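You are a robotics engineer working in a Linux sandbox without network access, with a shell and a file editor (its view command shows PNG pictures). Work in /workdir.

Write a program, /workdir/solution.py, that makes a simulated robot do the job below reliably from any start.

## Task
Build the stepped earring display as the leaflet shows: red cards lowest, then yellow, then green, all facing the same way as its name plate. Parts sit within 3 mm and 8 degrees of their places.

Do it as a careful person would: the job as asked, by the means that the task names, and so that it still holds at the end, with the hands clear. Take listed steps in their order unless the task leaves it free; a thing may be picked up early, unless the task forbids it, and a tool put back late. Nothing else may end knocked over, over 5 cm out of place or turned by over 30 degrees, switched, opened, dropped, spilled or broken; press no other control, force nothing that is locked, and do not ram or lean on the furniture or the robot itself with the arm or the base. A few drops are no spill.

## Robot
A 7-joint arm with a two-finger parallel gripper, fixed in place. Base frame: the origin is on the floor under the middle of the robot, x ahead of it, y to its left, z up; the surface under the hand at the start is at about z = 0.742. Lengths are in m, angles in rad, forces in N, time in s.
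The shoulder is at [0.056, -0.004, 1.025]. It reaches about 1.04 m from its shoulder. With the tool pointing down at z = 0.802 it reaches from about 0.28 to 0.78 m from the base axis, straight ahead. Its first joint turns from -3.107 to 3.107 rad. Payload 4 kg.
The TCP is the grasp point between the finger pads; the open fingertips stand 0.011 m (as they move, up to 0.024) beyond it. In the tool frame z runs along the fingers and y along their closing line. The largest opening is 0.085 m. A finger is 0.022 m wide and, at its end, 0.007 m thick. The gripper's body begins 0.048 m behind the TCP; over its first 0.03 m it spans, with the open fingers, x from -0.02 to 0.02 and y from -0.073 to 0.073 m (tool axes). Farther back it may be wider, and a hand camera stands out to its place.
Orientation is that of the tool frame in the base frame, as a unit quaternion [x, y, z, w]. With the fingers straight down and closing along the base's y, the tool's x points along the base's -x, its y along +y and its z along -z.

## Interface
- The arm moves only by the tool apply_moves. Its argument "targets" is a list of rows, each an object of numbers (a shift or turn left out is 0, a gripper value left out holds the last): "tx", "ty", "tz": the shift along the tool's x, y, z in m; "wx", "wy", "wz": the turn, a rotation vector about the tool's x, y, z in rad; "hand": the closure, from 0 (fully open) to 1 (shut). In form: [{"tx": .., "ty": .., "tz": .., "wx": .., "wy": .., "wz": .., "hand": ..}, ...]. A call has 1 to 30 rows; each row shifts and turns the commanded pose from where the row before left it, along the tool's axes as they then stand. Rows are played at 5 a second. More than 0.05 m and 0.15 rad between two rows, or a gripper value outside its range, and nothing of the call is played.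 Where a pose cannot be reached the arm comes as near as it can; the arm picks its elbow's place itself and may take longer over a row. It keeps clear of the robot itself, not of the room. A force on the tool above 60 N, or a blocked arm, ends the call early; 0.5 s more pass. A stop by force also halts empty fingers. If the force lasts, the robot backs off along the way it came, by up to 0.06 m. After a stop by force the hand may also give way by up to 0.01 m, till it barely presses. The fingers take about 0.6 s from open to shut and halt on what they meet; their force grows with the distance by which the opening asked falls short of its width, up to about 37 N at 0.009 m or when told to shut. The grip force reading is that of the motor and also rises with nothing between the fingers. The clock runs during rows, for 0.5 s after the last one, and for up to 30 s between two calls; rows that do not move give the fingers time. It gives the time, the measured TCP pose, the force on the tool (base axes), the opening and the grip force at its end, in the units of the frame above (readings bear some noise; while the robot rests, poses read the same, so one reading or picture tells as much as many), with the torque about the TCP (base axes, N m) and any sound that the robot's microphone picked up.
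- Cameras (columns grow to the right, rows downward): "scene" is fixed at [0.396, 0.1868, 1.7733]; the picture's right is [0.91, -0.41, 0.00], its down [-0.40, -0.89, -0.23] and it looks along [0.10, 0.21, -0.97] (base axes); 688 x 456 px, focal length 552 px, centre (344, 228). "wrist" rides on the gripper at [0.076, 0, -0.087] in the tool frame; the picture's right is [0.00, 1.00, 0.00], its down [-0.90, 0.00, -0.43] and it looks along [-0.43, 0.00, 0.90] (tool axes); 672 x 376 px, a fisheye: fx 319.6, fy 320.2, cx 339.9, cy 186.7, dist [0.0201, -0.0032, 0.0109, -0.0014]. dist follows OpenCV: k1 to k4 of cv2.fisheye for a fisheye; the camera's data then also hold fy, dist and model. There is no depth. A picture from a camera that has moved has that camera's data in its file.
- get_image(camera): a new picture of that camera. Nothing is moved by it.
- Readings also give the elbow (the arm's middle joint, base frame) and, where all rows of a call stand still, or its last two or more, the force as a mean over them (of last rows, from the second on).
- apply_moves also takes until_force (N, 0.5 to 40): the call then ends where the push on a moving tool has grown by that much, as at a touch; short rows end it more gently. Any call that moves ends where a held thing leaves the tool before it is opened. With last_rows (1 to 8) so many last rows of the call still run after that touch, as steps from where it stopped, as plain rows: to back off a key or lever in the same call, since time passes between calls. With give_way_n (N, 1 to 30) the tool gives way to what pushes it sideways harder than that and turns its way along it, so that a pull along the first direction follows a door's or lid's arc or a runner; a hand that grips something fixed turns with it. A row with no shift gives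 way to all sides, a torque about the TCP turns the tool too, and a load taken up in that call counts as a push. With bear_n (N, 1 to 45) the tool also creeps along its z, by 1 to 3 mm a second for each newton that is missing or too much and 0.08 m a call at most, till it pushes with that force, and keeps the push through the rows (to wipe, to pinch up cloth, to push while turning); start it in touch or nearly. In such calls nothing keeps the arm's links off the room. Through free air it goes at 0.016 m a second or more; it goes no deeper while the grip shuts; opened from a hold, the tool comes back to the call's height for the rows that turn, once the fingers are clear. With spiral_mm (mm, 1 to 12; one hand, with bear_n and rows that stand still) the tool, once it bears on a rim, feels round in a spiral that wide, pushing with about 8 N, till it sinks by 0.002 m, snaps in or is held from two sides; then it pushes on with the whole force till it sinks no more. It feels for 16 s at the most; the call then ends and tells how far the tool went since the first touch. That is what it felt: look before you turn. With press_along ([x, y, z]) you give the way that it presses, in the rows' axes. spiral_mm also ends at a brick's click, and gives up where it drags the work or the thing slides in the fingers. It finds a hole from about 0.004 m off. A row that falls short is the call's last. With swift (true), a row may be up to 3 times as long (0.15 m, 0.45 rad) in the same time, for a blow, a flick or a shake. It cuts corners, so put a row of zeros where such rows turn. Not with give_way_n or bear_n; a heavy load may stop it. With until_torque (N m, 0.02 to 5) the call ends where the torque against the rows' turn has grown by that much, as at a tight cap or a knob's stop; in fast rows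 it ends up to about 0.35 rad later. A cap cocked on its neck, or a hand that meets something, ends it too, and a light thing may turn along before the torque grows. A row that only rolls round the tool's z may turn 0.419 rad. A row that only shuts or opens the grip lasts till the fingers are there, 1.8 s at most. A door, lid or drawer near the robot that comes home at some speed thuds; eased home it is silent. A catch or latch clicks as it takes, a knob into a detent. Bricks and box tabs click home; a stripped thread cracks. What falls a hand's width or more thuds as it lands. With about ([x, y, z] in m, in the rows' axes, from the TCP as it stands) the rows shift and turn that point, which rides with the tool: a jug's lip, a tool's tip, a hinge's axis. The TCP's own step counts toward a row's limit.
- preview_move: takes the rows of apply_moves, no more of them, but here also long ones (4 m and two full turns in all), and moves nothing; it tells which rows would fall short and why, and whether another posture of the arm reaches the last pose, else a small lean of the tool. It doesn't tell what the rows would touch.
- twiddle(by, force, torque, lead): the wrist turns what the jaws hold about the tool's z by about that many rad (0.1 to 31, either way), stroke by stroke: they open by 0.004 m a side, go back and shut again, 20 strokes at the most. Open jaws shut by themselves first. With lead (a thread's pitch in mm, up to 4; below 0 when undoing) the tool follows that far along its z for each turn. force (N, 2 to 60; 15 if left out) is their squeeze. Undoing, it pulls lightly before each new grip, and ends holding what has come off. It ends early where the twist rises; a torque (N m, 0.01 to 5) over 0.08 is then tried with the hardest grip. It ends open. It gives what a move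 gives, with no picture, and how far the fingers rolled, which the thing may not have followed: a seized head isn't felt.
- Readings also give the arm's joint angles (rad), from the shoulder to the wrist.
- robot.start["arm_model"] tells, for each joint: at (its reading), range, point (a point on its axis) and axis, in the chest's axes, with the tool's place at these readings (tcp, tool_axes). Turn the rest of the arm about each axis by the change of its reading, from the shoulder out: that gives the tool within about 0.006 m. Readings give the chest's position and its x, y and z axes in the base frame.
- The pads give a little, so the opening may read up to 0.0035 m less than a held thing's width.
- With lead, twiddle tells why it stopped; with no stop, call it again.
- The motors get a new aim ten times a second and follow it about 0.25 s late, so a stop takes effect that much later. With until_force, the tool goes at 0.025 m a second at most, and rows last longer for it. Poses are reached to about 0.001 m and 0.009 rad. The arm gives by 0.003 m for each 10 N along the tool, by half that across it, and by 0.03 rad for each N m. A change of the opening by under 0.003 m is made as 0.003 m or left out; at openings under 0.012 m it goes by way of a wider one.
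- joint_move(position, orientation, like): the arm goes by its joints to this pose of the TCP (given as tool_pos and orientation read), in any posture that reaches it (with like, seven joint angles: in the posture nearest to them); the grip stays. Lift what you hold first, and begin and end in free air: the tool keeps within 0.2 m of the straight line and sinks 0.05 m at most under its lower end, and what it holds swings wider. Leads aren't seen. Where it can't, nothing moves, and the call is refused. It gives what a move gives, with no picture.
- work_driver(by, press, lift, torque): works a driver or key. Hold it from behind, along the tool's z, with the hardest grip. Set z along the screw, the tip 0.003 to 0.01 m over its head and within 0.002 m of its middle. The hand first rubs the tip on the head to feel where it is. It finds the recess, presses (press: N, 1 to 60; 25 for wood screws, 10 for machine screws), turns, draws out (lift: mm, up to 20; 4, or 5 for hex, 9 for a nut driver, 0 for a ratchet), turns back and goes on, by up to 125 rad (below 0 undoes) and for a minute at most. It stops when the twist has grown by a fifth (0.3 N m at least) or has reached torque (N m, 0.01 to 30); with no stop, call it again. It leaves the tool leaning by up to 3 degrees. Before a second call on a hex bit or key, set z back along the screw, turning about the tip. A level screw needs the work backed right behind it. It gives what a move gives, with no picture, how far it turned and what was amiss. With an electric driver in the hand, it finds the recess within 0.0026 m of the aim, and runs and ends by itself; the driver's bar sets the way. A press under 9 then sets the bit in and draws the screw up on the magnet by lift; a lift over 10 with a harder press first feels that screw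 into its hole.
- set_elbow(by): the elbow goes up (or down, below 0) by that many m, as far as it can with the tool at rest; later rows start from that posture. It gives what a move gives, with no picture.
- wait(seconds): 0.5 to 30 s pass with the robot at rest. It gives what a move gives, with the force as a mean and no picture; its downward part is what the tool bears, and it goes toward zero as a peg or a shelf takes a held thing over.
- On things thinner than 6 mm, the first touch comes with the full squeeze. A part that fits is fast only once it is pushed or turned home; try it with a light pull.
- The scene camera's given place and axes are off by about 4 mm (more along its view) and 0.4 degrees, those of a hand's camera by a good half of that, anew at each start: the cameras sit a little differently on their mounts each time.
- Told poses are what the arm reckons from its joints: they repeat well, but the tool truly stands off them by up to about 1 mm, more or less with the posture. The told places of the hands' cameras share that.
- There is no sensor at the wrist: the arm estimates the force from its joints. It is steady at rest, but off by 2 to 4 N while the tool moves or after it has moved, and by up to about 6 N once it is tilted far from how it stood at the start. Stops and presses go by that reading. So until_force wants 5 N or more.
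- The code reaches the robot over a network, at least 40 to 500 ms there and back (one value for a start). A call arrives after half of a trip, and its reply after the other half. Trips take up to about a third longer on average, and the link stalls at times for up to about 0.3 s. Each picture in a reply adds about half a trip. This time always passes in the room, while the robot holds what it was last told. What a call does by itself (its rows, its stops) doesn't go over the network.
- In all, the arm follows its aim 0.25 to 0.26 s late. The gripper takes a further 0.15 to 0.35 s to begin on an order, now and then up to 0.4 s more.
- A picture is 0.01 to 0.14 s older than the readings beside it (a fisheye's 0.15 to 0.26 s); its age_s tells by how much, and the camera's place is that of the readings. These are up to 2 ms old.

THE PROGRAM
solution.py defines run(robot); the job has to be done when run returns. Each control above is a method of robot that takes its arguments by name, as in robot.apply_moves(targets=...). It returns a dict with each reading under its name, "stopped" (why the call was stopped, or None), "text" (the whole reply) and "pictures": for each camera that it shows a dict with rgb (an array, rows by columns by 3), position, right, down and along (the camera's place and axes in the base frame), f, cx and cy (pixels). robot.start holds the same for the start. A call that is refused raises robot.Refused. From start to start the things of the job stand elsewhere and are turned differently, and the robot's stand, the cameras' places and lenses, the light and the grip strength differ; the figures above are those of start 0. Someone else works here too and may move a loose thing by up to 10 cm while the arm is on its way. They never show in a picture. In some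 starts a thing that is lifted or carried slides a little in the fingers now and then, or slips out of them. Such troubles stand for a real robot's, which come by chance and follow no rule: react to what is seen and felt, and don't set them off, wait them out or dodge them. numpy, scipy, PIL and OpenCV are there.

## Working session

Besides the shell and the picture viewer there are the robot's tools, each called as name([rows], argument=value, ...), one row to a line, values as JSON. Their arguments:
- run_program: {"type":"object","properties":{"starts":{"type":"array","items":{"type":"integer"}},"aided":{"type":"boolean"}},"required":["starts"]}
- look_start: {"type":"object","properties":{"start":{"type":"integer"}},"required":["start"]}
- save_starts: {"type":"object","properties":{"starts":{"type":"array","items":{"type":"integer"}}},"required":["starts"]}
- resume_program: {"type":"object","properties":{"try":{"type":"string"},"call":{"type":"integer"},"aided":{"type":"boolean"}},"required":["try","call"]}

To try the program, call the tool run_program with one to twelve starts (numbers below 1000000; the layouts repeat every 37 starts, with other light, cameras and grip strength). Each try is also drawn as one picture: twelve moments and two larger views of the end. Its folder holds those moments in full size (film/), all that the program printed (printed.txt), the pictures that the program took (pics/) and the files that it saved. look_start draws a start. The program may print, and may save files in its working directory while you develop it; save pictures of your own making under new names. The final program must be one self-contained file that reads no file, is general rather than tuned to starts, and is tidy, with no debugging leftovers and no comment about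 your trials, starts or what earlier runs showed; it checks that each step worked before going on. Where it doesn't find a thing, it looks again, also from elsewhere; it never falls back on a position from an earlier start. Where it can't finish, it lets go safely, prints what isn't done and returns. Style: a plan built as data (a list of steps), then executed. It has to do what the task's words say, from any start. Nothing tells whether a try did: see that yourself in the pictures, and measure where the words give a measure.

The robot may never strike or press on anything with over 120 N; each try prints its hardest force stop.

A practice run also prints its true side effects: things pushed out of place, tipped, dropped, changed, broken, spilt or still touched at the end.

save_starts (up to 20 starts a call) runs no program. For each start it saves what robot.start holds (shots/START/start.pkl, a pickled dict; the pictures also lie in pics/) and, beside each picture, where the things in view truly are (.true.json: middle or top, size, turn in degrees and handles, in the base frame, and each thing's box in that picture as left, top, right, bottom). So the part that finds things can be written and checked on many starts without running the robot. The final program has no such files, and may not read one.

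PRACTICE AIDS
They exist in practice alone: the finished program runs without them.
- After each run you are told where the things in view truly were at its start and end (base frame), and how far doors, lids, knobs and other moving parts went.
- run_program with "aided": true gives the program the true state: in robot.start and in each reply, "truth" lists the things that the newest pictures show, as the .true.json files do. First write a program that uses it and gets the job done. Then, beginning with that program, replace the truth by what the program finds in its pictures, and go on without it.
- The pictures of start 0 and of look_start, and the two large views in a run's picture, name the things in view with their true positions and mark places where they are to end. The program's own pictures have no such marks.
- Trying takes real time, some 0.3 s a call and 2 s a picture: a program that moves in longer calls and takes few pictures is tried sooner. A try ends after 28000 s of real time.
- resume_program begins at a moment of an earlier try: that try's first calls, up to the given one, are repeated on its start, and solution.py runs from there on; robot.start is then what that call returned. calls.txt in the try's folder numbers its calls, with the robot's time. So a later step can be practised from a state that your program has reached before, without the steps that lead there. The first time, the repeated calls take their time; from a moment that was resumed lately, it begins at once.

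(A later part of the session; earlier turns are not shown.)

```bash
cd /workdir && sed -n 420,560p src/80_builder.py; cat dev/sum.sh; cat dev/trace.py
```

```text
    def try_to_fit(self, kind, place, attempt):
        """One attempt at a part. After the first, the whole table is looked over anew."""
        bench = self.bench
        if attempt:
            self.rise()
            views = bench.look_again(attempt)
            if self.confirm(kind, place, views):
                return
            bench.take_stock(views)
        if bench.held and (bench.held.kind != kind or attempt % 3 == 2):
            self.set_down()
        if not bench.held:
            self.fetch(kind, self.seat(kind, place), fallen_first=attempt < ATTEMPTS - 2)
        self.put(kind, place)
        if not self.is_seated(kind, place):
            raise Trouble(f"the {kind} is not seen in its seat")

    def fit_part(self, kind, place):
        if place in self.fitted:
            return
        print(kind, np.array(place), self.arm.reading["t"])  # DEBUG
        needed = {"post": 0, "rail": 2 * (place[2] > BOARD), "card": 1}[SHAPES[kind].family]
        if len(self.bearers(kind, place)) < needed:
            raise Trouble("what it sits on is missing")
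        for attempt in range(ATTEMPTS):
            try:
                return self.try_to_fit(kind, place, attempt)
            except Trouble as trouble:
                self.note(trouble)
        raise Trouble(f"{ATTEMPTS} attempts have failed")

    def note(self, trouble):
        print(f"Noticed: {trouble}.")
        if isinstance(trouble, Dropped):
            self.bench.lose_held()

    def draw_nearer(self):
        """Where the far row is at the end of the arm's reach, pulls the display closer by its rail."""
        bench, arm = self.bench, self.arm
        corners = apply(bench.base.pose, list(itertools.product((-SLOT_PITCH, SLOT_PITCH), (-ROW_PITCH, ROW_PITCH), [0.14])))
        short = max(np.linalg.norm(arm.wrist(tool_pose(corner, 0))) for corner in corners) + 0.015 - arm.span
        cards = [part for part in bench.loose if part.slotted]
        rail = bench.built[-1]
        if short < 0.008 or rail.kind != "rail" or not cards or self.pulled or bench.held:
            return
        way = unit(np.median([card.pose[:3, 1] for card in cards], axis=0))
        way = unit(-np.sign(way @ arm.outward(rail.middle)) * way + 0.08 * unit((rail.middle - cards[0].middle) * [1, 1, 0]))
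        outline = apply(bench.base.pose, skin("base"))
        room = min([1.0, *(part.gap(outline + 0.04 * way) for part in bench.loose if not part.slotted)]) + 0.025
        pull = min(1.2 * short, LONGEST_PULL, room) * way
        print("pull", mm(short), mm(room), mm(pull))  # DEBUG
        grasp = plan_grasp(bench, rail, moved(rail.pose, pull))
        if grasp.cost == np.inf:
            return
        self.grip(rail, grasp)
        start, self.pulled = arm.tool, True
        arm.shift_by(pull, step=0.004, touch=15.0)
        print("pulled", mm(difference(arm.tool, start)[0]), arm.reading["ft_force"], arm.reading["stopped"])  # DEBUG
        arm.shift_by(-0.0012 * way, rest=1)
        carry(bench.built, moved(bench.base.pose, difference(arm.tool, start)[0] * [1, 1, 0]))
        self.let_go(UP)
        views = [bench.snap(), self.high_view(arm.aim, bench.base.middle, opening=0.06)]
        self.follow_display(views)
        fit(views, [[rail]], IN_SEAT, bench.others(), radius=2)

    # finishing

    def inspect(self):
        """Measures the display from close by. A card that is not in its slot counts as lost again."""
        bench = self.bench
        self.withdraw()
        views = bench.look(bench.frame_at(bench.base.middle), CLOSE_UP)
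        bench.find_display(views)
        for rail in (part for part in bench.built if part.kind == "rail"):
            fit(views, [[rail]], IN_SEAT, bench.built, radius=2)
        for place, card in self.cards():
            card.pose = self.seat(card.kind, place)
            fit_in_slot(views, card, bench.others(card))
        for place, card in self.fitted.items():  # DEBUG
            print("CHECK", card.kind, rel(card.pose @ shift(z=card.shape.height / 2), bench.base.pose @ shift(*place) @ shift(z=card.shape.height / 2)), "%.2f" % agreement(views, [card], bench.others(card)))  # DEBUG
        print("LEAN", *["%.0f" % (1000 * tilt(card.pose)) for _, card in self.cards()], "| off", *["%.1f" % (1000 * self.offset(place)) for place, _ in self.cards()])  # DEBUG
        for place, card in self.cards():
            if agreement(views, [card], bench.others(card)) < 0.4:
                bench.built.remove(self.fitted.pop(place))
                bench.lost.append(Part(card.kind, card.pose))

    def cards(self):
        return [(place, part) for place, part in self.fitted.items() if part.slotted]

    def offset(self, place):
        """How far the middle of a fitted part is from where it belongs."""
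        part = self.fitted[place]
        return np.linalg.norm(part.middle - apply(self.bench.base.pose, place + part.shape.height / 2 * UP))

    def set_upright(self, place, card):
        """Shuts the fingers loosely round the top of a leaning card, right over its foot."""
        seat = self.seat(card.kind, place)
        card.pose = seat @ shift(y=-0.0007 * np.sign(card.pose[:3, 2] @ seat[:3, 1]), z=0.004)
        grasp = plan_grasp(self.bench, card, card.pose, spares=(0.022,), pivot=CARD_HEIGHT - 0.011)
        if grasp.cost == np.inf:
            raise Trouble(f"a leaning {card.kind} is out of reach")
        self.approach(card, grasp)
        self.arm.set_opening(card.shape.width + 0.001 + 0.014 * tilt(grasp.origin))
        print("  caged", mm(self.arm.opening), [p for p, _ in self.cards()].index(place), self.arm.reading["ft_force"])  # DEBUG
        self.let_go(grasp.origin[:3, 2])

    def straighten(self):
        for _ in range(ATTEMPTS):
            self.inspect()
            leaning = [(place, card) for place, card in self.cards()
                       if tilt(card.pose) > 0.07 or tilt(card.pose) > 0.03 and self.offset(place) > 0.7 * TOLERANCE]
            if not leaning:
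                return
            for place, card in leaning:
                try:
                    self.set_upright(place, card)
                except Trouble as trouble:
                    self.note(trouble)
                    self.rise()

    def check(self):
        self.inspect()
        faults = [f"a {part.kind} is off its place" for place, part in self.fitted.items()
                  if self.offset(place) > TOLERANCE or tilt(part.pose) > np.radians(8)]
        kinds = [part.kind for part in self.fitted.values()]
        faults += [f"a {kind} is missing" for kind in KIT if kinds.count(kind) < KIT[kind]]
        if faults:
            raise Trouble(", ".join(faults))

    def withdraw(self):
        """Puts down what is still held, and takes the hand clear."""
        self.rise()
        if self.bench.held:
            self.set_down()


#!/bin/bash
for d in /workdir/runs/$1*; do echo "== $(basename $d) rescue-steps $(grep -c '^RESCUE' $d/out.txt) spirals $(grep -c SPIRAL $d/out.txt) slid $(grep -c SLID $d/out.txt) downs $(grep -c '^  down' $d/out.txt)"; awk '/^(tall|short|rail|red|green|yellow) /{cur=$1" "$2} /^Noticed/{print "   " cur ": " substr($0,10,90)} /^LEAN/{l=$0; n++; if(V)print "   " $0} /^Not done|^The display|Error|^  (fit|check|set the|draw|find)/{print "   " n, l, substr($0,1,120);l=""}' V=$2 $d/out.txt; done

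import pickle as _pickle, sys as _sys, time as _time, traceback as _tb
_LOG=[]
np.set_printoptions(precision=2,suppress=True,linewidth=200)
def _dump(parts): return [(p.kind,p.pose.copy(),p.slotted) for p in parts]
_snap=Bench.snap
def _snap2(self):
    v=_snap(self)
    tag='/'.join(f.name for f in _tb.extract_stack()[-5:-1] if f.name[0] not in '<_')
    v.index=len(_LOG)
    _LOG.append(dict(tag=tag,tool=v.tool,opening=v.opening,mount=self.mount.copy(),held=self.held and (self.held.kind,self.held.pose.copy()),built=_dump(self.built),loose=_dump(self.loose),t=self.arm.reading['t'],eye=v.told[:3,3].copy(),table=self.table,lost=_dump(self.lost)))
    if self.top and not hasattr(self,'_saved'): self._saved=1;_pickle.dump({k:(np.float32(x) if k in('grid','fields') else x) for k,x in self.top.__dict__.items()},open('top.pkl','wb'))
    return v
Bench.snap=_snap2
_ff=find_fallen
def find_fallen(views,lost,near,top,others):
    _LOG[-1]['seek']=([v.index for v in views],lost.kind,lost.pose.copy(),near.copy());out=_ff(views,lost,near,top,others);_LOG[-1]['found']=out.part.pose if out.merit>.42 else None
    return out
_run=run
class _Spy:
    def __init__(s,r): s.r=r;s.start=r.start;s.Refused=r.Refused;s.n=0;s.f=open('moves.txt','w');s.log=[]
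    def __getattr__(s,name):
        def call(**k):
            s.n+=1
            out=getattr(s.r,name)(**k)
            if 'tool_pos' in out:
                s.log.append((s.n,name,k,{a:b for a,b in out.items() if a!='pictures'}))
                print(s.n,name,len(k.get('targets',())),'t',out['t'],np.array(out['tool_pos'])*1000,'q',np.array(out['joint angles']),'F',out['ft_force'],'op',out['opening'],out['stopped'] or '',file=s.f,flush=True)
            elif 'truth' in out: s.log.append((s.n,name,k,{'truth':out['truth']}))
            return out
        return call
def run(robot):
    t0=_time.process_time()
    spy=_Spy(robot);_pickle.dump(robot.start,open('start.pkl','wb'));_out=_sys.stdout;_sys.stdout=open('out.txt','w',buffering=1)
    try: _run(spy)
    except Exception: print(''.join(_tb.format_exc().splitlines(True)[-7:]),spy.log[-1][3].get('text'))
    finally:
        _pickle.dump(spy.log,open('calls.pkl','wb'))
        _pickle.dump(_LOG,open('log.pkl','wb'))
        _sys.stdout=_out
        print('cpu %.0f pics %d'%(_time.process_time()-t0,len(_LOG)))
```

run_program(starts=[151,153,154,155,156,161,165,166,170,171,172,174])

```text
start 151: the program ran to its end; ended at 1052 s after 457 calls; force stops 0; side effects: none; picture: runs/046_start151/film.png
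truly, at the start (base frame, m): display base middle [0.544, 0.471, 0.759], turned -51.0 degrees; short post middle [0.722, 0.174, 0.766], turned -14.0 degrees; short post middle [0.631, 0.315, 0.766], turned -47.0 degrees; tall post middle [0.622, 0.224, 0.781], turned 119.0 degrees; tall post middle [0.739, 0.299, 0.781], turned -46.0 degrees; card rail middle [0.344, 0.29, 0.752], turned -55.0 degrees; card rail middle [0.401, 0.328, 0.752], turned -50.0 degrees; card rail middle [0.489, 0.324, 0.752], turned -50.0 degrees; red earring card middle [0.308, 0.589, 0.779], turned -52.0 degrees; red earring card middle [0.262, 0.455, 0.779], turned -52.0 degrees; red earring card middle [0.403, 0.567, 0.779], turned -52.0 degrees; yellow earring card middle [0.214, 0.515, 0.779], turned -52.0 degrees; yellow earring card middle [0.356, 0.53, 0.779], turned -52.0 degrees; yellow earring card middle [0.402, 0.664, 0.779], turned -52.0 degrees; green earring card middle [0.261, 0.552, 0.779], turned -52.0 degrees; green earring card middle [0.355, 0.627, 0.779], turned -52.0 degrees
truly, at the end (base frame, m): display base middle [0.515, 0.445, 0.759], turned -51.0 degrees; short post middle [0.581, 0.364, 0.782], turned -110.0 degrees; short post middle [0.449, 0.527, 0.782], turned -39.0 degrees; tall post middle [0.492, 0.562, 0.797], turned 172.0 degrees; tall post middle [0.624, 0.399, 0.797], turned -37.0 degrees; card rail middle [0.558, 0.48, 0.828], turned -51.0 degrees; card rail middle [0.515, 0.445, 0.798], turned 129.0 degrees; card rail middle [0.472, 0.411, 0.768], turned -51.0 degrees; red earring card middle [0.432, 0.458, 0.795], turned -51.0 degrees; red earring card middle [0.511, 0.362, 0.795], turned -51.0 degrees; red earring card middle [0.472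, 0.411, 0.795], turned -51.0 degrees; yellow earring card middle [0.476, 0.493, 0.825], turned -51.0 degrees; yellow earring card middle [0.515, 0.446, 0.825], turned -51.0 degrees; yellow earring card middle [0.555, 0.398, 0.825], turned -51.0 degrees; green earring card middle [0.519, 0.529, 0.855], turned -50.0 degrees; green earring card middle [0.598, 0.433, 0.855], turned -51.0 degrees
cpu 87 pics 156

start 153: the program ran to its end; ended at 1741 s after 757 calls; force stops 0; side effects: none; picture: runs/046_start153/film.png
truly, at the start (base frame, m): display base middle [0.559, 0.377, 0.752], turned -54.0 degrees; short post middle [0.737, 0.097, 0.759], turned 2.0 degrees; short post middle [0.653, 0.13, 0.759], turned 65.0 degrees; tall post middle [0.703, 0.232, 0.774], turned -109.0 degrees; tall post middle [0.615, 0.214, 0.774], turned -66.0 degrees; card rail middle [0.372, 0.212, 0.745], turned -59.0 degrees; card rail middle [0.417, 0.254, 0.745], turned -55.0 degrees; card rail middle [0.479, 0.254, 0.745], turned -55.0 degrees; red earring card middle [0.323, 0.547, 0.772], turned -54.0 degrees; red earring card middle [0.271, 0.415, 0.772], turned -54.0 degrees; red earring card middle [0.416, 0.521, 0.772], turned -54.0 degrees; yellow earring card middle [0.226, 0.476, 0.772], turned -54.0 degrees; yellow earring card middle [0.368, 0.485, 0.772], turned -54.0 degrees; yellow earring card middle [0.42, 0.617, 0.772], turned -54.0 degrees; green earring card middle [0.274, 0.511, 0.772], turned -54.0 degrees; green earring card middle [0.371, 0.582, 0.772], turned -54.0 degrees
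truly, at the end (base frame, m): display base middle [0.559, 0.377, 0.752], turned -54.0 degrees; short post middle [0.62, 0.292, 0.775], turned -97.0 degrees; short post middle [0.496, 0.462, 0.775], turned 130.0 degrees; tall post middle [0.664, 0.325, 0.79], turned -103.0 degrees; tall post middle [0.541, 0.494, 0.79], turned -60.0 degrees; card rail middle [0.602, 0.409, 0.821], turned 126.0 degrees; card rail middle [0.558, 0.377, 0.791], turned 126.0 degrees; card rail middle [0.513, 0.345, 0.761], turned -54.0 degrees; red earring card middle [0.55, 0.294, 0.788], turned -54.0 degrees; red earring card middle [0.477, 0.396, 0.788], turned -54.0 degrees; red earring card middle [0.513, 0.345, 0.788], turned -54.0 degrees; yellow earring card middle [0.557, 0.377, 0.818], turned -54.0 degrees; yellow earring card middle [0.521, 0.426, 0.818], turned -54.0 degrees; yellow earring card middle [0.593, 0.327, 0.818], turned -54.0 degrees; green earring card middle [0.602, 0.409, 0.848], turned -54.0 degrees; green earring card middle [0.639, 0.358, 0.848], turned -54.0 degrees
cpu 172 pics 244

start 154: the program ran to its end; ended at 960 s after 423 calls; force stops 0; side effects: none; picture: runs/046_start154/film.png
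truly, at the start (base frame, m): display base middle [0.63, 0.21, 0.753], turned -66.0 degrees; short post middle [0.521, -0.039, 0.76], turned -166.0 degrees; short post middle [0.611, 0.028, 0.76], turned 39.0 degrees; tall post middle [0.736, -0.041, 0.775], turned 86.0 degrees; tall post middle [0.738, 0.031, 0.775], turned 89.0 degrees; card rail middle [0.395, 0.087, 0.746], turned 114.0 degrees; card rail middle [0.439, 0.181, 0.746], turned -75.0 degrees; card rail middle [0.49, 0.227, 0.746], turned -76.0 degrees; red earring card middle [0.461, 0.469, 0.773], turned -75.0 degrees; red earring card middle [0.365, 0.365, 0.773], turned -75.0 degrees; red earring card middle [0.539, 0.411, 0.773], turned -75.0 degrees; yellow earring card middle [0.345, 0.438, 0.773], turned -75.0 degrees; yellow earring card middle [0.481, 0.396, 0.773], turned -75.0 degrees; yellow earring card middle [0.577, 0.5, 0.773], turned -75.0 degrees; green earring card middle [0.403, 0.454, 0.773], turned -75.0 degrees; green earring card middle [0.519, 0.484, 0.773], turned -75.0 degrees
truly, at the end (base frame, m): display base middle [0.63, 0.21, 0.753], turned -66.0 degrees; short post middle [0.673, 0.114, 0.776], turned 174.0 degrees; short post middle [0.587, 0.305, 0.776], turned 138.0 degrees; tall post middle [0.723, 0.136, 0.791], turned 80.0 degrees; tall post middle [0.637, 0.327, 0.791], turned 23.0 degrees; card rail middle [0.681, 0.232, 0.822], turned 114.0 degrees; card rail middle [0.63, 0.209, 0.792], turned -66.0 degrees; card rail middle [0.58, 0.187, 0.762], turned -66.0 degrees; red earring card middle [0.554, 0.244, 0.789], turned -66.0 degrees; red earring card middle [0.58, 0.188, 0.789], turned -66.0 degrees; red earring card middle [0.606, 0.131,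 0.789], turned -66.0 degrees; yellow earring card middle [0.629, 0.209, 0.819], turned -66.0 degrees; yellow earring card middle [0.604, 0.266, 0.819], turned -66.0 degrees; yellow earring card middle [0.655, 0.153, 0.819], turned -66.0 degrees; green earring card middle [0.655, 0.289, 0.849], turned -66.0 degrees; green earring card middle [0.681, 0.231, 0.849], turned -66.0 degrees
cpu 87 pics 149

start 155: the program ran to its end; ended at 962 s after 463 calls; force stops 0; side effects: none; picture: runs/046_start155/film.png
truly, at the start (base frame, m): display base middle [0.519, 0.367, 0.758], turned -56.0 degrees; short post middle [0.659, 0.256, 0.765], turned 125.0 degrees; short post middle [0.737, 0.13, 0.765], turned 142.0 degrees; tall post middle [0.617, 0.009, 0.78], turned -16.0 degrees; tall post middle [0.502, 0.029, 0.78], turned 0.0 degrees; card rail middle [0.318, 0.252, 0.751], turned -47.0 degrees; card rail middle [0.396, 0.261, 0.751], turned -56.0 degrees; card rail middle [0.479, 0.221, 0.751], turned -55.0 degrees; red earring card middle [0.321, 0.532, 0.778], turned -56.0 degrees; red earring card middle [0.263, 0.402, 0.778], turned -56.0 degrees; red earring card middle [0.413, 0.501, 0.778], turned -56.0 degrees; yellow earring card middle [0.221, 0.465, 0.778], turned -56.0 degrees; yellow earring card middle [0.363, 0.468, 0.778], turned -56.0 degrees; yellow earring card middle [0.421, 0.598, 0.778], turned -56.0 degrees; green earring card middle [0.271, 0.498, 0.778], turned -56.0 degrees; green earring card middle [0.371, 0.565, 0.778], turned -56.0 degrees
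truly, at the end (base frame, m): display base middle [0.519, 0.367, 0.758], turned -56.0 degrees; short post middle [0.461, 0.454, 0.781], turned 24.0 degrees; short post middle [0.576, 0.279, 0.781], turned 42.0 degrees; tall post middle [0.622, 0.31, 0.796], turned -72.0 degrees; tall post middle [0.506, 0.484, 0.796], turned -57.0 degrees; card rail middle [0.564, 0.397, 0.827], turned 123.0 degrees; card rail middle [0.518, 0.366, 0.797], turned -57.0 degrees; card rail middle [0.473, 0.336, 0.767], turned -56.0 degrees; red earring card middle [0.474, 0.337, 0.794], turned -56.0 degrees; red earring card middle [0.439, 0.389, 0.794], turned -57.0 degrees; red earring card middle [0.508, 0.285, 0.794], turned -56.0 degrees; yellow earring card middle [0.484, 0.419, 0.824], turned -57.0 degrees; yellow earring card middle [0.552, 0.315, 0.824], turned -56.0 degrees; yellow earring card middle [0.518, 0.366, 0.824], turned -56.0 degrees; green earring card middle [0.598, 0.345, 0.854], turned -56.0 degrees; green earring card middle [0.529, 0.449, 0.854], turned -57.0 degrees
cpu 82 pics 154

start 156: the program ran to its end; ended at 1101 s after 464 calls; force stops 0; side effects: none; picture: runs/046_start156/film.png
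truly, at the start (base frame, m): display base middle [0.382, 0.464, 0.756], turned -43.0 degrees; short post middle [0.622, 0.339, 0.763], turned 173.0 degrees; short post middle [0.424, 0.197, 0.763], turned -107.0 degrees; tall post middle [0.451, 0.278, 0.778], turned -30.0 degrees; tall post middle [0.492, 0.054, 0.778], turned -163.0 degrees; card rail middle [0.255, 0.248, 0.749], turned -44.0 degrees; card rail middle [0.302, 0.299, 0.749], turned -50.0 degrees; card rail middle [0.323, 0.359, 0.749], turned -41.0 degrees; red earring card middle [0.142, 0.568, 0.776], turned -41.0 degrees; red earring card middle [0.121, 0.427, 0.776], turned -41.0 degrees; red earring card middle [0.239, 0.563, 0.776], turned -41.0 degrees; yellow earring card middle [0.064, 0.477, 0.776], turned -41.0 degrees; yellow earring card middle [0.2, 0.518, 0.776], turned -41.0 degrees; yellow earring card middle [0.221, 0.658, 0.776], turned -41.0 degrees; green earring card middle [0.103, 0.523, 0.776], turned -41.0 degrees; green earring card middle [0.182, 0.613, 0.776], turned -41.0 degrees
truly, at the end (base frame, m): display base middle [0.382, 0.464, 0.756], turned -43.0 degrees; short post middle [0.305, 0.535, 0.779], turned -155.0 degrees; short post middle [0.458, 0.392, 0.779], turned -90.0 degrees; tall post middle [0.496, 0.433, 0.794], turned -73.0 degrees; tall post middle [0.342, 0.575, 0.794], turned 150.0 degrees; card rail middle [0.419, 0.504, 0.825], turned 137.0 degrees; card rail middle [0.382, 0.464, 0.795], turned 137.0 degrees; card rail middle [0.344, 0.423, 0.765], turned 137.0 degrees; red earring card middle [0.391, 0.381, 0.792], turned -43.0 degrees; red earring card middle [0.298, 0.465, 0.792], turned -43.0 degrees; red earring card middle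 [0.344, 0.423, 0.792], turned -43.0 degrees; yellow earring card middle [0.427, 0.422, 0.822], turned -43.0 degrees; yellow earring card middle [0.336, 0.506, 0.822], turned -42.0 degrees; yellow earring card middle [0.382, 0.464, 0.822], turned -43.0 degrees; green earring card middle [0.464, 0.461, 0.852], turned -43.0 degrees; green earring card middle [0.419, 0.504, 0.852], turned -43.0 degrees
cpu 80 pics 153

start 161: the program did not end by itself; ended at 45 s after 23 calls; force stops 0; side effects: none; picture: runs/046_start161/film.png
truly, at the start (base frame, m): display base middle [0.62, 0.063, 0.753], turned -77.0 degrees; short post middle [0.6, -0.144, 0.76], turned 104.0 degrees; short post middle [0.615, -0.207, 0.76], turned 72.0 degrees; tall post middle [0.465, -0.283, 0.775], turned -47.0 degrees; tall post middle [0.768, -0.086, 0.775], turned -124.0 degrees; card rail middle [0.362, 0.081, 0.746], turned -72.0 degrees; card rail middle [0.424, 0.093, 0.746], turned -73.0 degrees; card rail middle [0.486, 0.047, 0.746], turned -75.0 degrees; red earring card middle [0.46, 0.352, 0.773], turned -75.0 degrees; red earring card middle [0.363, 0.248, 0.773], turned -75.0 degrees; red earring card middle [0.537, 0.294, 0.773], turned -75.0 degrees; yellow earring card middle [0.344, 0.321, 0.773], turned -75.0 degrees; yellow earring card middle [0.479, 0.279, 0.773], turned -75.0 degrees; yellow earring card middle [0.576, 0.383, 0.773], turned -75.0 degrees; green earring card middle [0.402, 0.337, 0.773], turned -75.0 degrees; green earring card middle [0.518, 0.368, 0.773], turned -75.0 degrees
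truly, at the end (base frame, m): display base middle [0.62, 0.063, 0.753], turned -77.0 degrees; short post middle [0.6, -0.144, 0.76], turned 104.0 degrees; short post middle [0.615, -0.207, 0.76], turned 72.0 degrees; tall post middle [0.465, -0.283, 0.775], turned -47.0 degrees; tall post middle [0.768, -0.086, 0.775], turned -124.0 degrees; card rail middle [0.362, 0.081, 0.746], turned -72.0 degrees; card rail middle [0.424, 0.093, 0.746], turned -73.0 degrees; card rail middle [0.486, 0.047, 0.746], turned -75.0 degrees; red earring card middle [0.46, 0.352, 0.773], turned -75.0 degrees; red earring card middle [0.363, 0.248, 0.773], turned -75.0 degrees; red earring card middle [0.537, 0.294, 0.773], turned -75.0 degrees; yellow earring card middle [0.344, 0.321, 0.773], turned -75.0 degrees; yellow earring card middle [0.479, 0.279, 0.773], turned -75.0 degrees; yellow earring card middle [0.576, 0.383, 0.773], turned -75.0 degrees; green earring card middle [0.402, 0.337, 0.773], turned -75.0 degrees; green earring card middle [0.518, 0.368, 0.773], turned -75.0 degrees

start 165: the program ran to its end; ended at 869 s after 411 calls; force stops 0; side effects: none; picture: runs/046_start165/film.png
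truly, at the start (base frame, m): display base middle [0.415, 0.48, 0.756], turned -40.0 degrees; short post middle [0.473, 0.199, 0.763], turned 57.0 degrees; short post middle [0.58, 0.281, 0.763], turned -128.0 degrees; tall post middle [0.68, 0.352, 0.778], turned -174.0 degrees; tall post middle [0.438, 0.124, 0.778], turned 7.0 degrees; card rail middle [0.247, 0.278, 0.749], turned -41.0 degrees; card rail middle [0.286, 0.328, 0.749], turned -42.0 degrees; card rail middle [0.374, 0.347, 0.749], turned -37.0 degrees; red earring card middle [0.141, 0.557, 0.776], turned -37.0 degrees; red earring card middle [0.129, 0.416, 0.776], turned -37.0 degrees; red earring card middle [0.238, 0.559, 0.776], turned -37.0 degrees; yellow earring card middle [0.069, 0.462, 0.776], turned -37.0 degrees; yellow earring card middle [0.202, 0.511, 0.776], turned -37.0 degrees; yellow earring card middle [0.214, 0.653, 0.776], turned -37.0 degrees; green earring card middle [0.105, 0.509, 0.776], turned -37.0 degrees; green earring card middle [0.178, 0.605, 0.776], turned -37.0 degrees
truly, at the end (base frame, m): display base middle [0.415, 0.48, 0.756], turned -40.0 degrees; short post middle [0.496, 0.413, 0.779], turned -27.0 degrees; short post middle [0.335, 0.548, 0.779], turned -62.0 degrees; tall post middle [0.531, 0.455, 0.794], turned 11.0 degrees; tall post middle [0.37, 0.589, 0.794], turned -33.0 degrees; card rail middle [0.451, 0.523, 0.825], turned 140.0 degrees; card rail middle [0.415, 0.481, 0.795], turned 140.0 degrees; card rail middle [0.38, 0.438, 0.765], turned -40.0 degrees; red earring card middle [0.332, 0.478, 0.792], turned -40.0 degrees; red earring card middle [0.428, 0.399, 0.792], turned -40.0 degrees; red earring card middle [0.38, 0.439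, 0.792], turned -40.0 degrees; yellow earring card middle [0.463, 0.441, 0.822], turned -40.0 degrees; yellow earring card middle [0.368, 0.52, 0.822], turned -39.0 degrees; yellow earring card middle [0.415, 0.481, 0.822], turned -40.0 degrees; green earring card middle [0.499, 0.483, 0.852], turned -40.0 degrees; green earring card middle [0.45, 0.523, 0.852], turned -40.0 degrees
cpu 68 pics 142

start 166: the program ran to its end; ended at 994 s after 447 calls; force stops 0; side effects: none; picture: runs/046_start166/film.png
truly, at the start (base frame, m): display base middle [0.443, 0.565, 0.746], turned -51.0 degrees; short post middle [0.712, 0.317, 0.753], turned -57.0 degrees; short post middle [0.648, 0.404, 0.753], turned -42.0 degrees; tall post middle [0.448, 0.259, 0.768], turned -94.0 degrees; tall post middle [0.572, 0.368, 0.768], turned 41.0 degrees; card rail middle [0.289, 0.358, 0.739], turned -41.0 degrees; card rail middle [0.289, 0.433, 0.739], turned -45.0 degrees; card rail middle [0.349, 0.465, 0.739], turned -41.0 degrees; red earring card middle [0.182, 0.67, 0.766], turned -41.0 degrees; red earring card middle [0.16, 0.529, 0.766], turned -41.0 degrees; red earring card middle [0.279, 0.664, 0.766], turned -41.0 degrees; yellow earring card middle [0.103, 0.579, 0.766], turned -41.0 degrees; yellow earring card middle [0.239, 0.619, 0.766], turned -41.0 degrees; yellow earring card middle [0.262, 0.76, 0.766], turned -41.0 degrees; green earring card middle [0.143, 0.625, 0.766], turned -41.0 degrees; green earring card middle [0.222, 0.715, 0.766], turned -41.0 degrees
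truly, at the end (base frame, m): display base middle [0.419, 0.533, 0.746], turned -51.0 degrees; short post middle [0.486, 0.452, 0.769], turned -168.0 degrees; short post middle [0.354, 0.615, 0.769], turned -4.0 degrees; tall post middle [0.528, 0.487, 0.784], turned 65.0 degrees; tall post middle [0.396, 0.65, 0.784], turned 79.0 degrees; card rail middle [0.462, 0.568, 0.815], turned 129.0 degrees; card rail middle [0.42, 0.533, 0.785], turned 129.0 degrees; card rail middle [0.376, 0.498, 0.755], turned -51.0 degrees; red earring card middle [0.376, 0.498, 0.782], turned -51.0 degrees; red earring card middle [0.338, 0.547, 0.782], turned -51.0 degrees; red earring card middle [0.415, 0.449, 0.782], turned -51.0 degrees; yellow earring card middle [0.42, 0.534, 0.812], turned -51.0 degrees; yellow earring card middle [0.381, 0.582, 0.812], turned -51.0 degrees; yellow earring card middle [0.459, 0.485, 0.812], turned -51.0 degrees; green earring card middle [0.462, 0.569, 0.842], turned -51.0 degrees; green earring card middle [0.5, 0.518, 0.842], turned -51.0 degrees
cpu 80 pics 150

start 170: the program ran to its end; ended at 1091 s after 432 calls; force stops 0; side effects: none; picture: runs/046_start170/film.png
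truly, at the start (base frame, m): display base middle [0.473, 0.539, 0.759], turned 138.0 degrees; short post middle [0.662, 0.415, 0.766], turned 108.0 degrees; short post middle [0.667, 0.479, 0.766], turned -119.0 degrees; tall post middle [0.586, 0.383, 0.781], turned -154.0 degrees; tall post middle [0.565, 0.299, 0.781], turned -40.0 degrees; card rail middle [0.243, 0.404, 0.752], turned -40.0 degrees; card rail middle [0.296, 0.438, 0.752], turned -42.0 degrees; card rail middle [0.349, 0.468, 0.752], turned -44.0 degrees; red earring card middle [0.175, 0.672, 0.779], turned -42.0 degrees; red earring card middle [0.151, 0.532, 0.779], turned -42.0 degrees; red earring card middle [0.271, 0.666, 0.779], turned -42.0 degrees; yellow earring card middle [0.094, 0.582, 0.779], turned -42.0 degrees; yellow earring card middle [0.231, 0.621, 0.779], turned -42.0 degrees; yellow earring card middle [0.255, 0.761, 0.779], turned -42.0 degrees; green earring card middle [0.134, 0.627, 0.779], turned -42.0 degrees; green earring card middle [0.215, 0.716, 0.779], turned -42.0 degrees
truly, at the end (base frame, m): display base middle [0.449, 0.509, 0.759], turned 138.0 degrees; short post middle [0.527, 0.439, 0.782], turned 112.0 degrees; short post middle [0.371, 0.579, 0.782], turned -102.0 degrees; tall post middle [0.491, 0.398, 0.797], turned -16.0 degrees; tall post middle [0.335, 0.538, 0.797], turned 97.0 degrees; card rail middle [0.413, 0.468, 0.828], turned 138.0 degrees; card rail middle [0.45, 0.509, 0.798], turned -42.0 degrees; card rail middle [0.486, 0.549, 0.768], turned -42.0 degrees; red earring card middle [0.486, 0.55, 0.795], turned 138.0 degrees; red earring card middle [0.533, 0.507, 0.795], turned 138.0 degrees; red earring card middle [0.439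, 0.591, 0.795], turned 138.0 degrees; yellow earring card middle [0.45, 0.509, 0.825], turned 138.0 degrees; yellow earring card middle [0.497, 0.468, 0.825], turned 138.0 degrees; yellow earring card middle [0.404, 0.55, 0.825], turned 138.0 degrees; green earring card middle [0.413, 0.468, 0.855], turned 138.0 degrees; green earring card middle [0.367, 0.509, 0.855], turned 137.0 degrees
cpu 76 pics 145

start 171: the program ran to its end; ended at 898 s after 432 calls; force stops 0; side effects: none; picture: runs/046_start171/film.png
truly, at the start (base frame, m): display base middle [0.438, 0.434, 0.746], turned -41.0 degrees; short post middle [0.46, 0.237, 0.753], turned -76.0 degrees; short post middle [0.648, 0.394, 0.753], turned 102.0 degrees; tall post middle [0.62, 0.134, 0.768], turned 114.0 degrees; tall post middle [0.542, 0.314, 0.768], turned -72.0 degrees; card rail middle [0.255, 0.256, 0.739], turned -44.0 degrees; card rail middle [0.315, 0.273, 0.739], turned -43.0 degrees; card rail middle [0.341, 0.361, 0.739], turned -37.0 degrees; red earring card middle [0.139, 0.561, 0.766], turned -41.0 degrees; red earring card middle [0.119, 0.421, 0.766], turned -41.0 degrees; red earring card middle [0.236, 0.557, 0.766], turned -41.0 degrees; yellow earring card middle [0.061, 0.47, 0.766], turned -41.0 degrees; yellow earring card middle [0.197, 0.512, 0.766], turned -41.0 degrees; yellow earring card middle [0.217, 0.652, 0.766], turned -41.0 degrees; green earring card middle [0.1, 0.516, 0.766], turned -41.0 degrees; green earring card middle [0.178, 0.607, 0.766], turned -41.0 degrees
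truly, at the end (base frame, m): display base middle [0.438, 0.435, 0.746], turned -41.0 degrees; short post middle [0.517, 0.366, 0.769], turned 62.0 degrees; short post middle [0.359, 0.503, 0.769], turned -163.0 degrees; tall post middle [0.553, 0.408, 0.784], turned -47.0 degrees; tall post middle [0.395, 0.544, 0.784], turned -38.0 degrees; card rail middle [0.474, 0.476, 0.815], turned 139.0 degrees; card rail middle [0.438, 0.434, 0.785], turned -41.0 degrees; card rail middle [0.402, 0.393, 0.755], turned 139.0 degrees; red earring card middle [0.402, 0.393, 0.782], turned -41.0 degrees; red earring card middle [0.355, 0.433, 0.782], turned -41.0 degrees; red earring card middle [0.449, 0.352, 0.782], turned -41.0 degrees; yellow earring card middle [0.484, 0.393, 0.812], turned -41.0 degrees; yellow earring card middle [0.392, 0.476, 0.812], turned -41.0 degrees; yellow earring card middle [0.438, 0.435, 0.812], turned -41.0 degrees; green earring card middle [0.473, 0.476, 0.842], turned -41.0 degrees; green earring card middle [0.521, 0.434, 0.842], turned -41.0 degrees
cpu 74 pics 145

start 172: the program ran to its end; ended at 897 s after 417 calls; force stops 0; side effects: none; picture: runs/046_start172/film.png
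truly, at the start (base frame, m): display base middle [0.45, 0.505, 0.751], turned -40.0 degrees; short post middle [0.551, 0.259, 0.758], turned -179.0 degrees; short post middle [0.58, 0.315, 0.758], turned -173.0 degrees; tall post middle [0.585, 0.211, 0.773], turned -38.0 degrees; tall post middle [0.575, 0.369, 0.773], turned -75.0 degrees; card rail middle [0.268, 0.348, 0.744], turned -46.0 degrees; card rail middle [0.337, 0.413, 0.744], turned -43.0 degrees; card rail middle [0.475, 0.186, 0.744], turned -56.0 degrees; red earring card middle [0.216, 0.642, 0.771], turned -49.0 degrees; red earring card middle [0.174, 0.506, 0.771], turned -49.0 degrees; red earring card middle [0.311, 0.623, 0.771], turned -49.0 degrees; yellow earring card middle [0.125, 0.564, 0.771], turned -49.0 degrees; yellow earring card middle [0.265, 0.584, 0.771], turned -49.0 degrees; yellow earring card middle [0.307, 0.72, 0.771], turned -49.0 degrees; green earring card middle [0.17, 0.603, 0.771], turned -49.0 degrees; green earring card middle [0.261, 0.681, 0.771], turned -49.0 degrees
truly, at the end (base frame, m): display base middle [0.45, 0.505, 0.751], turned -40.0 degrees; short post middle [0.369, 0.573, 0.774], turned -114.0 degrees; short post middle [0.531, 0.438, 0.774], turned 102.0 degrees; tall post middle [0.566, 0.48, 0.789], turned -18.0 degrees; tall post middle [0.404, 0.615, 0.789], turned -145.0 degrees; card rail middle [0.45, 0.506, 0.79], turned 140.0 degrees; card rail middle [0.415, 0.463, 0.76], turned -40.0 degrees; card rail middle [0.484, 0.547, 0.82], turned -40.0 degrees; red earring card middle [0.415, 0.463, 0.787], turned -40.0 degrees; red earring card middle [0.366, 0.502, 0.787], turned -40.0 degrees; red earring card middle [0.462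, 0.424, 0.787], turned -40.0 degrees; yellow earring card middle [0.449, 0.506, 0.817], turned -40.0 degrees; yellow earring card middle [0.402, 0.546, 0.817], turned -40.0 degrees; yellow earring card middle [0.498, 0.466, 0.817], turned -40.0 degrees; green earring card middle [0.485, 0.547, 0.847], turned -40.0 degrees; green earring card middle [0.532, 0.507, 0.847], turned -40.0 degrees
cpu 74 pics 143

start 174: the program ran to its end; ended at 2608 s after 1050 calls; force stops 0; side effects: none; picture: runs/046_start174/film.png
truly, at the start (base frame, m): display base middle [0.476, 0.428, 0.757], turned -52.0 degrees; short post middle [0.615, 0.33, 0.764], turned -130.0 degrees; short post middle [0.698, 0.304, 0.764], turned 71.0 degrees; tall post middle [0.52, 0.199, 0.779], turned 88.0 degrees; tall post middle [0.751, 0.272, 0.779], turned -132.0 degrees; card rail middle [0.292, 0.254, 0.75], turned -43.0 degrees; card rail middle [0.306, 0.318, 0.75], turned -49.0 degrees; card rail middle [0.364, 0.334, 0.75], turned -45.0 degrees; red earring card middle [0.187, 0.582, 0.777], turned -45.0 degrees; red earring card middle [0.156, 0.443, 0.777], turned -45.0 degrees; red earring card middle [0.283, 0.57, 0.777], turned -45.0 degrees; yellow earring card middle [0.102, 0.497, 0.777], turned -45.0 degrees; yellow earring card middle [0.241, 0.528, 0.777], turned -45.0 degrees; yellow earring card middle [0.272, 0.667, 0.777], turned -45.0 degrees; green earring card middle [0.144, 0.54, 0.777], turned -45.0 degrees; green earring card middle [0.229, 0.624, 0.777], turned -45.0 degrees
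truly, at the end (base frame, m): display base middle [0.476, 0.428, 0.757], turned -51.0 degrees; short post middle [0.541, 0.346, 0.78], turned 43.0 degrees; short post middle [0.411, 0.511, 0.78], turned 125.0 degrees; tall post middle [0.454, 0.544, 0.795], turned 37.0 degrees; tall post middle [0.584, 0.38, 0.795], turned 162.0 degrees; card rail middle [0.519, 0.462, 0.826], turned 128.0 degrees; card rail middle [0.476, 0.428, 0.796], turned 129.0 degrees; card rail middle [0.433, 0.394, 0.766], turned 129.0 degrees; red earring card middle [0.393, 0.441, 0.793], turned -51.0 degrees; red earring card middle [0.471, 0.345, 0.793], turned -51.0 degrees; red earring card middle [0.433, 0.395, 0.793], turned -51.0 degrees; yellow earring card middle [0.477, 0.428, 0.823], turned -51.0 degrees; yellow earring card middle [0.437, 0.477, 0.823], turned -51.0 degrees; yellow earring card middle [0.515, 0.379, 0.823], turned -51.0 degrees; green earring card middle [0.518, 0.463, 0.853], turned -51.0 degrees; green earring card middle [0.557, 0.413, 0.853], turned -52.0 degrees
cpu 284 pics 352
```

```bash
cd /workdir && dev/sum.sh 046; ls runs/046_start161; cat runs/046_start161/printed.txt | tail; tail -5 runs/046_start161/out.txt; tail -5 runs/046_start161/calls.txt; tail -3 runs/046_start161/moves.txt; free -m; nproc; df -h /workdir /tmp
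```

```text
== 046_start151 rescue-steps 0 spirals 0 slid 1 downs 21
   rail [: the part has slipped out of the fingers.
   3 LEAN 6 12 4 3 5 3 2 1 4 | off 1.0 1.5 1.8 0.7 0.7 0.7 0.7 0.8 0.8 The display is built.
== 046_start153 rescue-steps 2 spirals 4 slid 8 downs 54
   rail [0.: the part has slipped out of the fingers.
   yellow card: the yellow card does not go into its seat.
   yellow card: the yellow card does not go into its seat.
   yellow card: the part has slipped out of the fingers.
   6 LEAN 6 5 6 4 6 0 7 0 2 | off 1.6 1.8 1.9 1.9 2.0 2.1 1.4 1.6 1.5 The display is built.
== 046_start154 rescue-steps 0 spirals 0 slid 0 downs 19
   rail [: the rail is not where it was.
   3 LEAN 2 5 3 5 5 1 0 0 26 | off 0.4 0.8 0.4 0.8 1.1 1.4 1.0 0.9 1.1 The display is built.
== 046_start155 rescue-steps 0 spirals 0 slid 0 downs 18
   5 LEAN 5 15 2 4 8 1 4 1 2 | off 1.7 1.2 1.1 1.5 1.3 1.4 1.5 0.9 0.3 The display is built.
== 046_start156 rescue-steps 0 spirals 0 slid 3 downs 22
   4 LEAN 11 3 5 1 1 2 1 1 1 | off 1.4 0.6 1.1 0.5 0.3 0.6 1.5 0.7 0.9 The display is built.
== 046_start161 rescue-steps 0 spirals 0 slid 0 downs 0
== 046_start165 rescue-steps 0 spirals 1 slid 1 downs 25
   3 LEAN 17 12 3 3 6 3 4 0 2 | off 1.1 0.8 0.8 0.5 0.8 0.4 0.8 0.5 0.7 The display is built.
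== 046_start166 rescue-steps 0 spirals 0 slid 0 downs 17
   4 LEAN 1 8 67 8 5 2 1 8 3 | off 1.6 1.6 1.0 0.8 1.0 0.8 0.3 0.4 0.9 The display is built.
== 046_start170 rescue-steps 0 spirals 0 slid 0 downs 19
   3 LEAN 2 4 3 2 2 1 5 6 3 | off 1.1 0.8 1.0 0.6 0.3 0.5 1.2 1.1 1.5 The display is built.
== 046_start171 rescue-steps 0 spirals 1 slid 0 downs 20
   3 LEAN 12 13 10 46 3 1 2 3 3 | off 0.8 1.0 0.7 1.9 0.4 0.9 0.7 0.7 0.5 The display is built.
== 046_start172 rescue-steps 0 spirals 0 slid 0 downs 18
   4 LEAN 10 9 13 3 4 4 5 1 1 | off 1.6 0.5 1.0 0.8 0.9 0.4 0.9 0.2 0.2 The display is built.
== 046_start174 rescue-steps 13 spirals 0 slid 0 downs 16
   tall post: the part has slipped out of the fingers.
   tall post: the part has slipped out of the fingers.
   tall post: the part has met something on its way down.
   tall post: the part has met something on its way down.
   tall post: the part has met something on its way down.
   tall post: the part has met something on its way down.
   tall post: 6 attempts have failed.
   tall post: the part has met something on its way down.
   tall post: the part has met something on its way down.
   tall post: the part has met something on its way down.
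   tall post: the part has met something on its way down.
   tall post: the part has met something on its way down.
   tall post: the part has met something on its way down.
   tall post: 6 attempts have failed.
   short post: the part has met something on its way down.
   short post: the part has met something on its way down.
   short post: the part has met something on its way down.
   short post: the part has met something on its way down.
   short post: the part has met something on its way down.
   short post: the part has slipped out of the fingers.
   short post: 6 attempts have failed.
   rail [0.: what it sits on is missing.
   rail [0.: what it sits on is missing.
   green card: what it sits on is missing.
   green card: what it sits on is missing.
   green card: what it sits on is missing.
   yellow card: what it sits on is missing.
   yellow card: what it sits on is missing.
   yellow card: what it sits on is missing.
   red card: the part has slipped out of the fingers.
   red card: a rail is missing, a short post is missing, a tall post is missing, a yellow card is missi
   green card: the part has slipped out of the fingers.
   6 LEAN 55 1 4 5 10 8 6 3 1 | off 1.8 1.2 0.7 0.6 1.1 1.1 1.3 0.4 0.5 The display is built.
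calls.txt
film
film.png
moves.txt
out.txt
pics
printed.txt
solution.py
start.pkl
  stock 16  []
plate 2.445741891860962 2.445741891860962
19 37.3 s get_image
20 41.8 s apply_moves
21 42.0 s get_image
22 45.0 s apply_moves
23 45.2 s get_image
18 apply_moves 8 t 37.1 [485.3 255.4 975.5] q [ 0.13  0.39 -0.33  1.69 -0.17  0.87  1.53] F [0.4, -0.7, 0.8] op 0.0852 
20 apply_moves 18 t 41.8 [299.8 319.4 968.9] q [ 0.93  0.25 -0.45  2.02  0.79  0.96  1.23] F [-0.7, 0.2, -0.1] op 0.0852 
22 apply_moves 10 t 45.0 [452.3 165.3 929.6] q [ 0.02  0.27 -0.44  2.05  0.2   0.55  2.21] F [0.4, -0.3, -0.2] op 0.0852 
               total        used        free      shared  buff/cache   available
Mem:            3984         375        3473          13         374        3609
Swap:              0           0           0
2
Filesystem      Size  Used Avail Use% Mounted on
/dev/vda        252G  6.5G   75G   8% /
/dev/vda        252G  6.5G   75G   8% /
```

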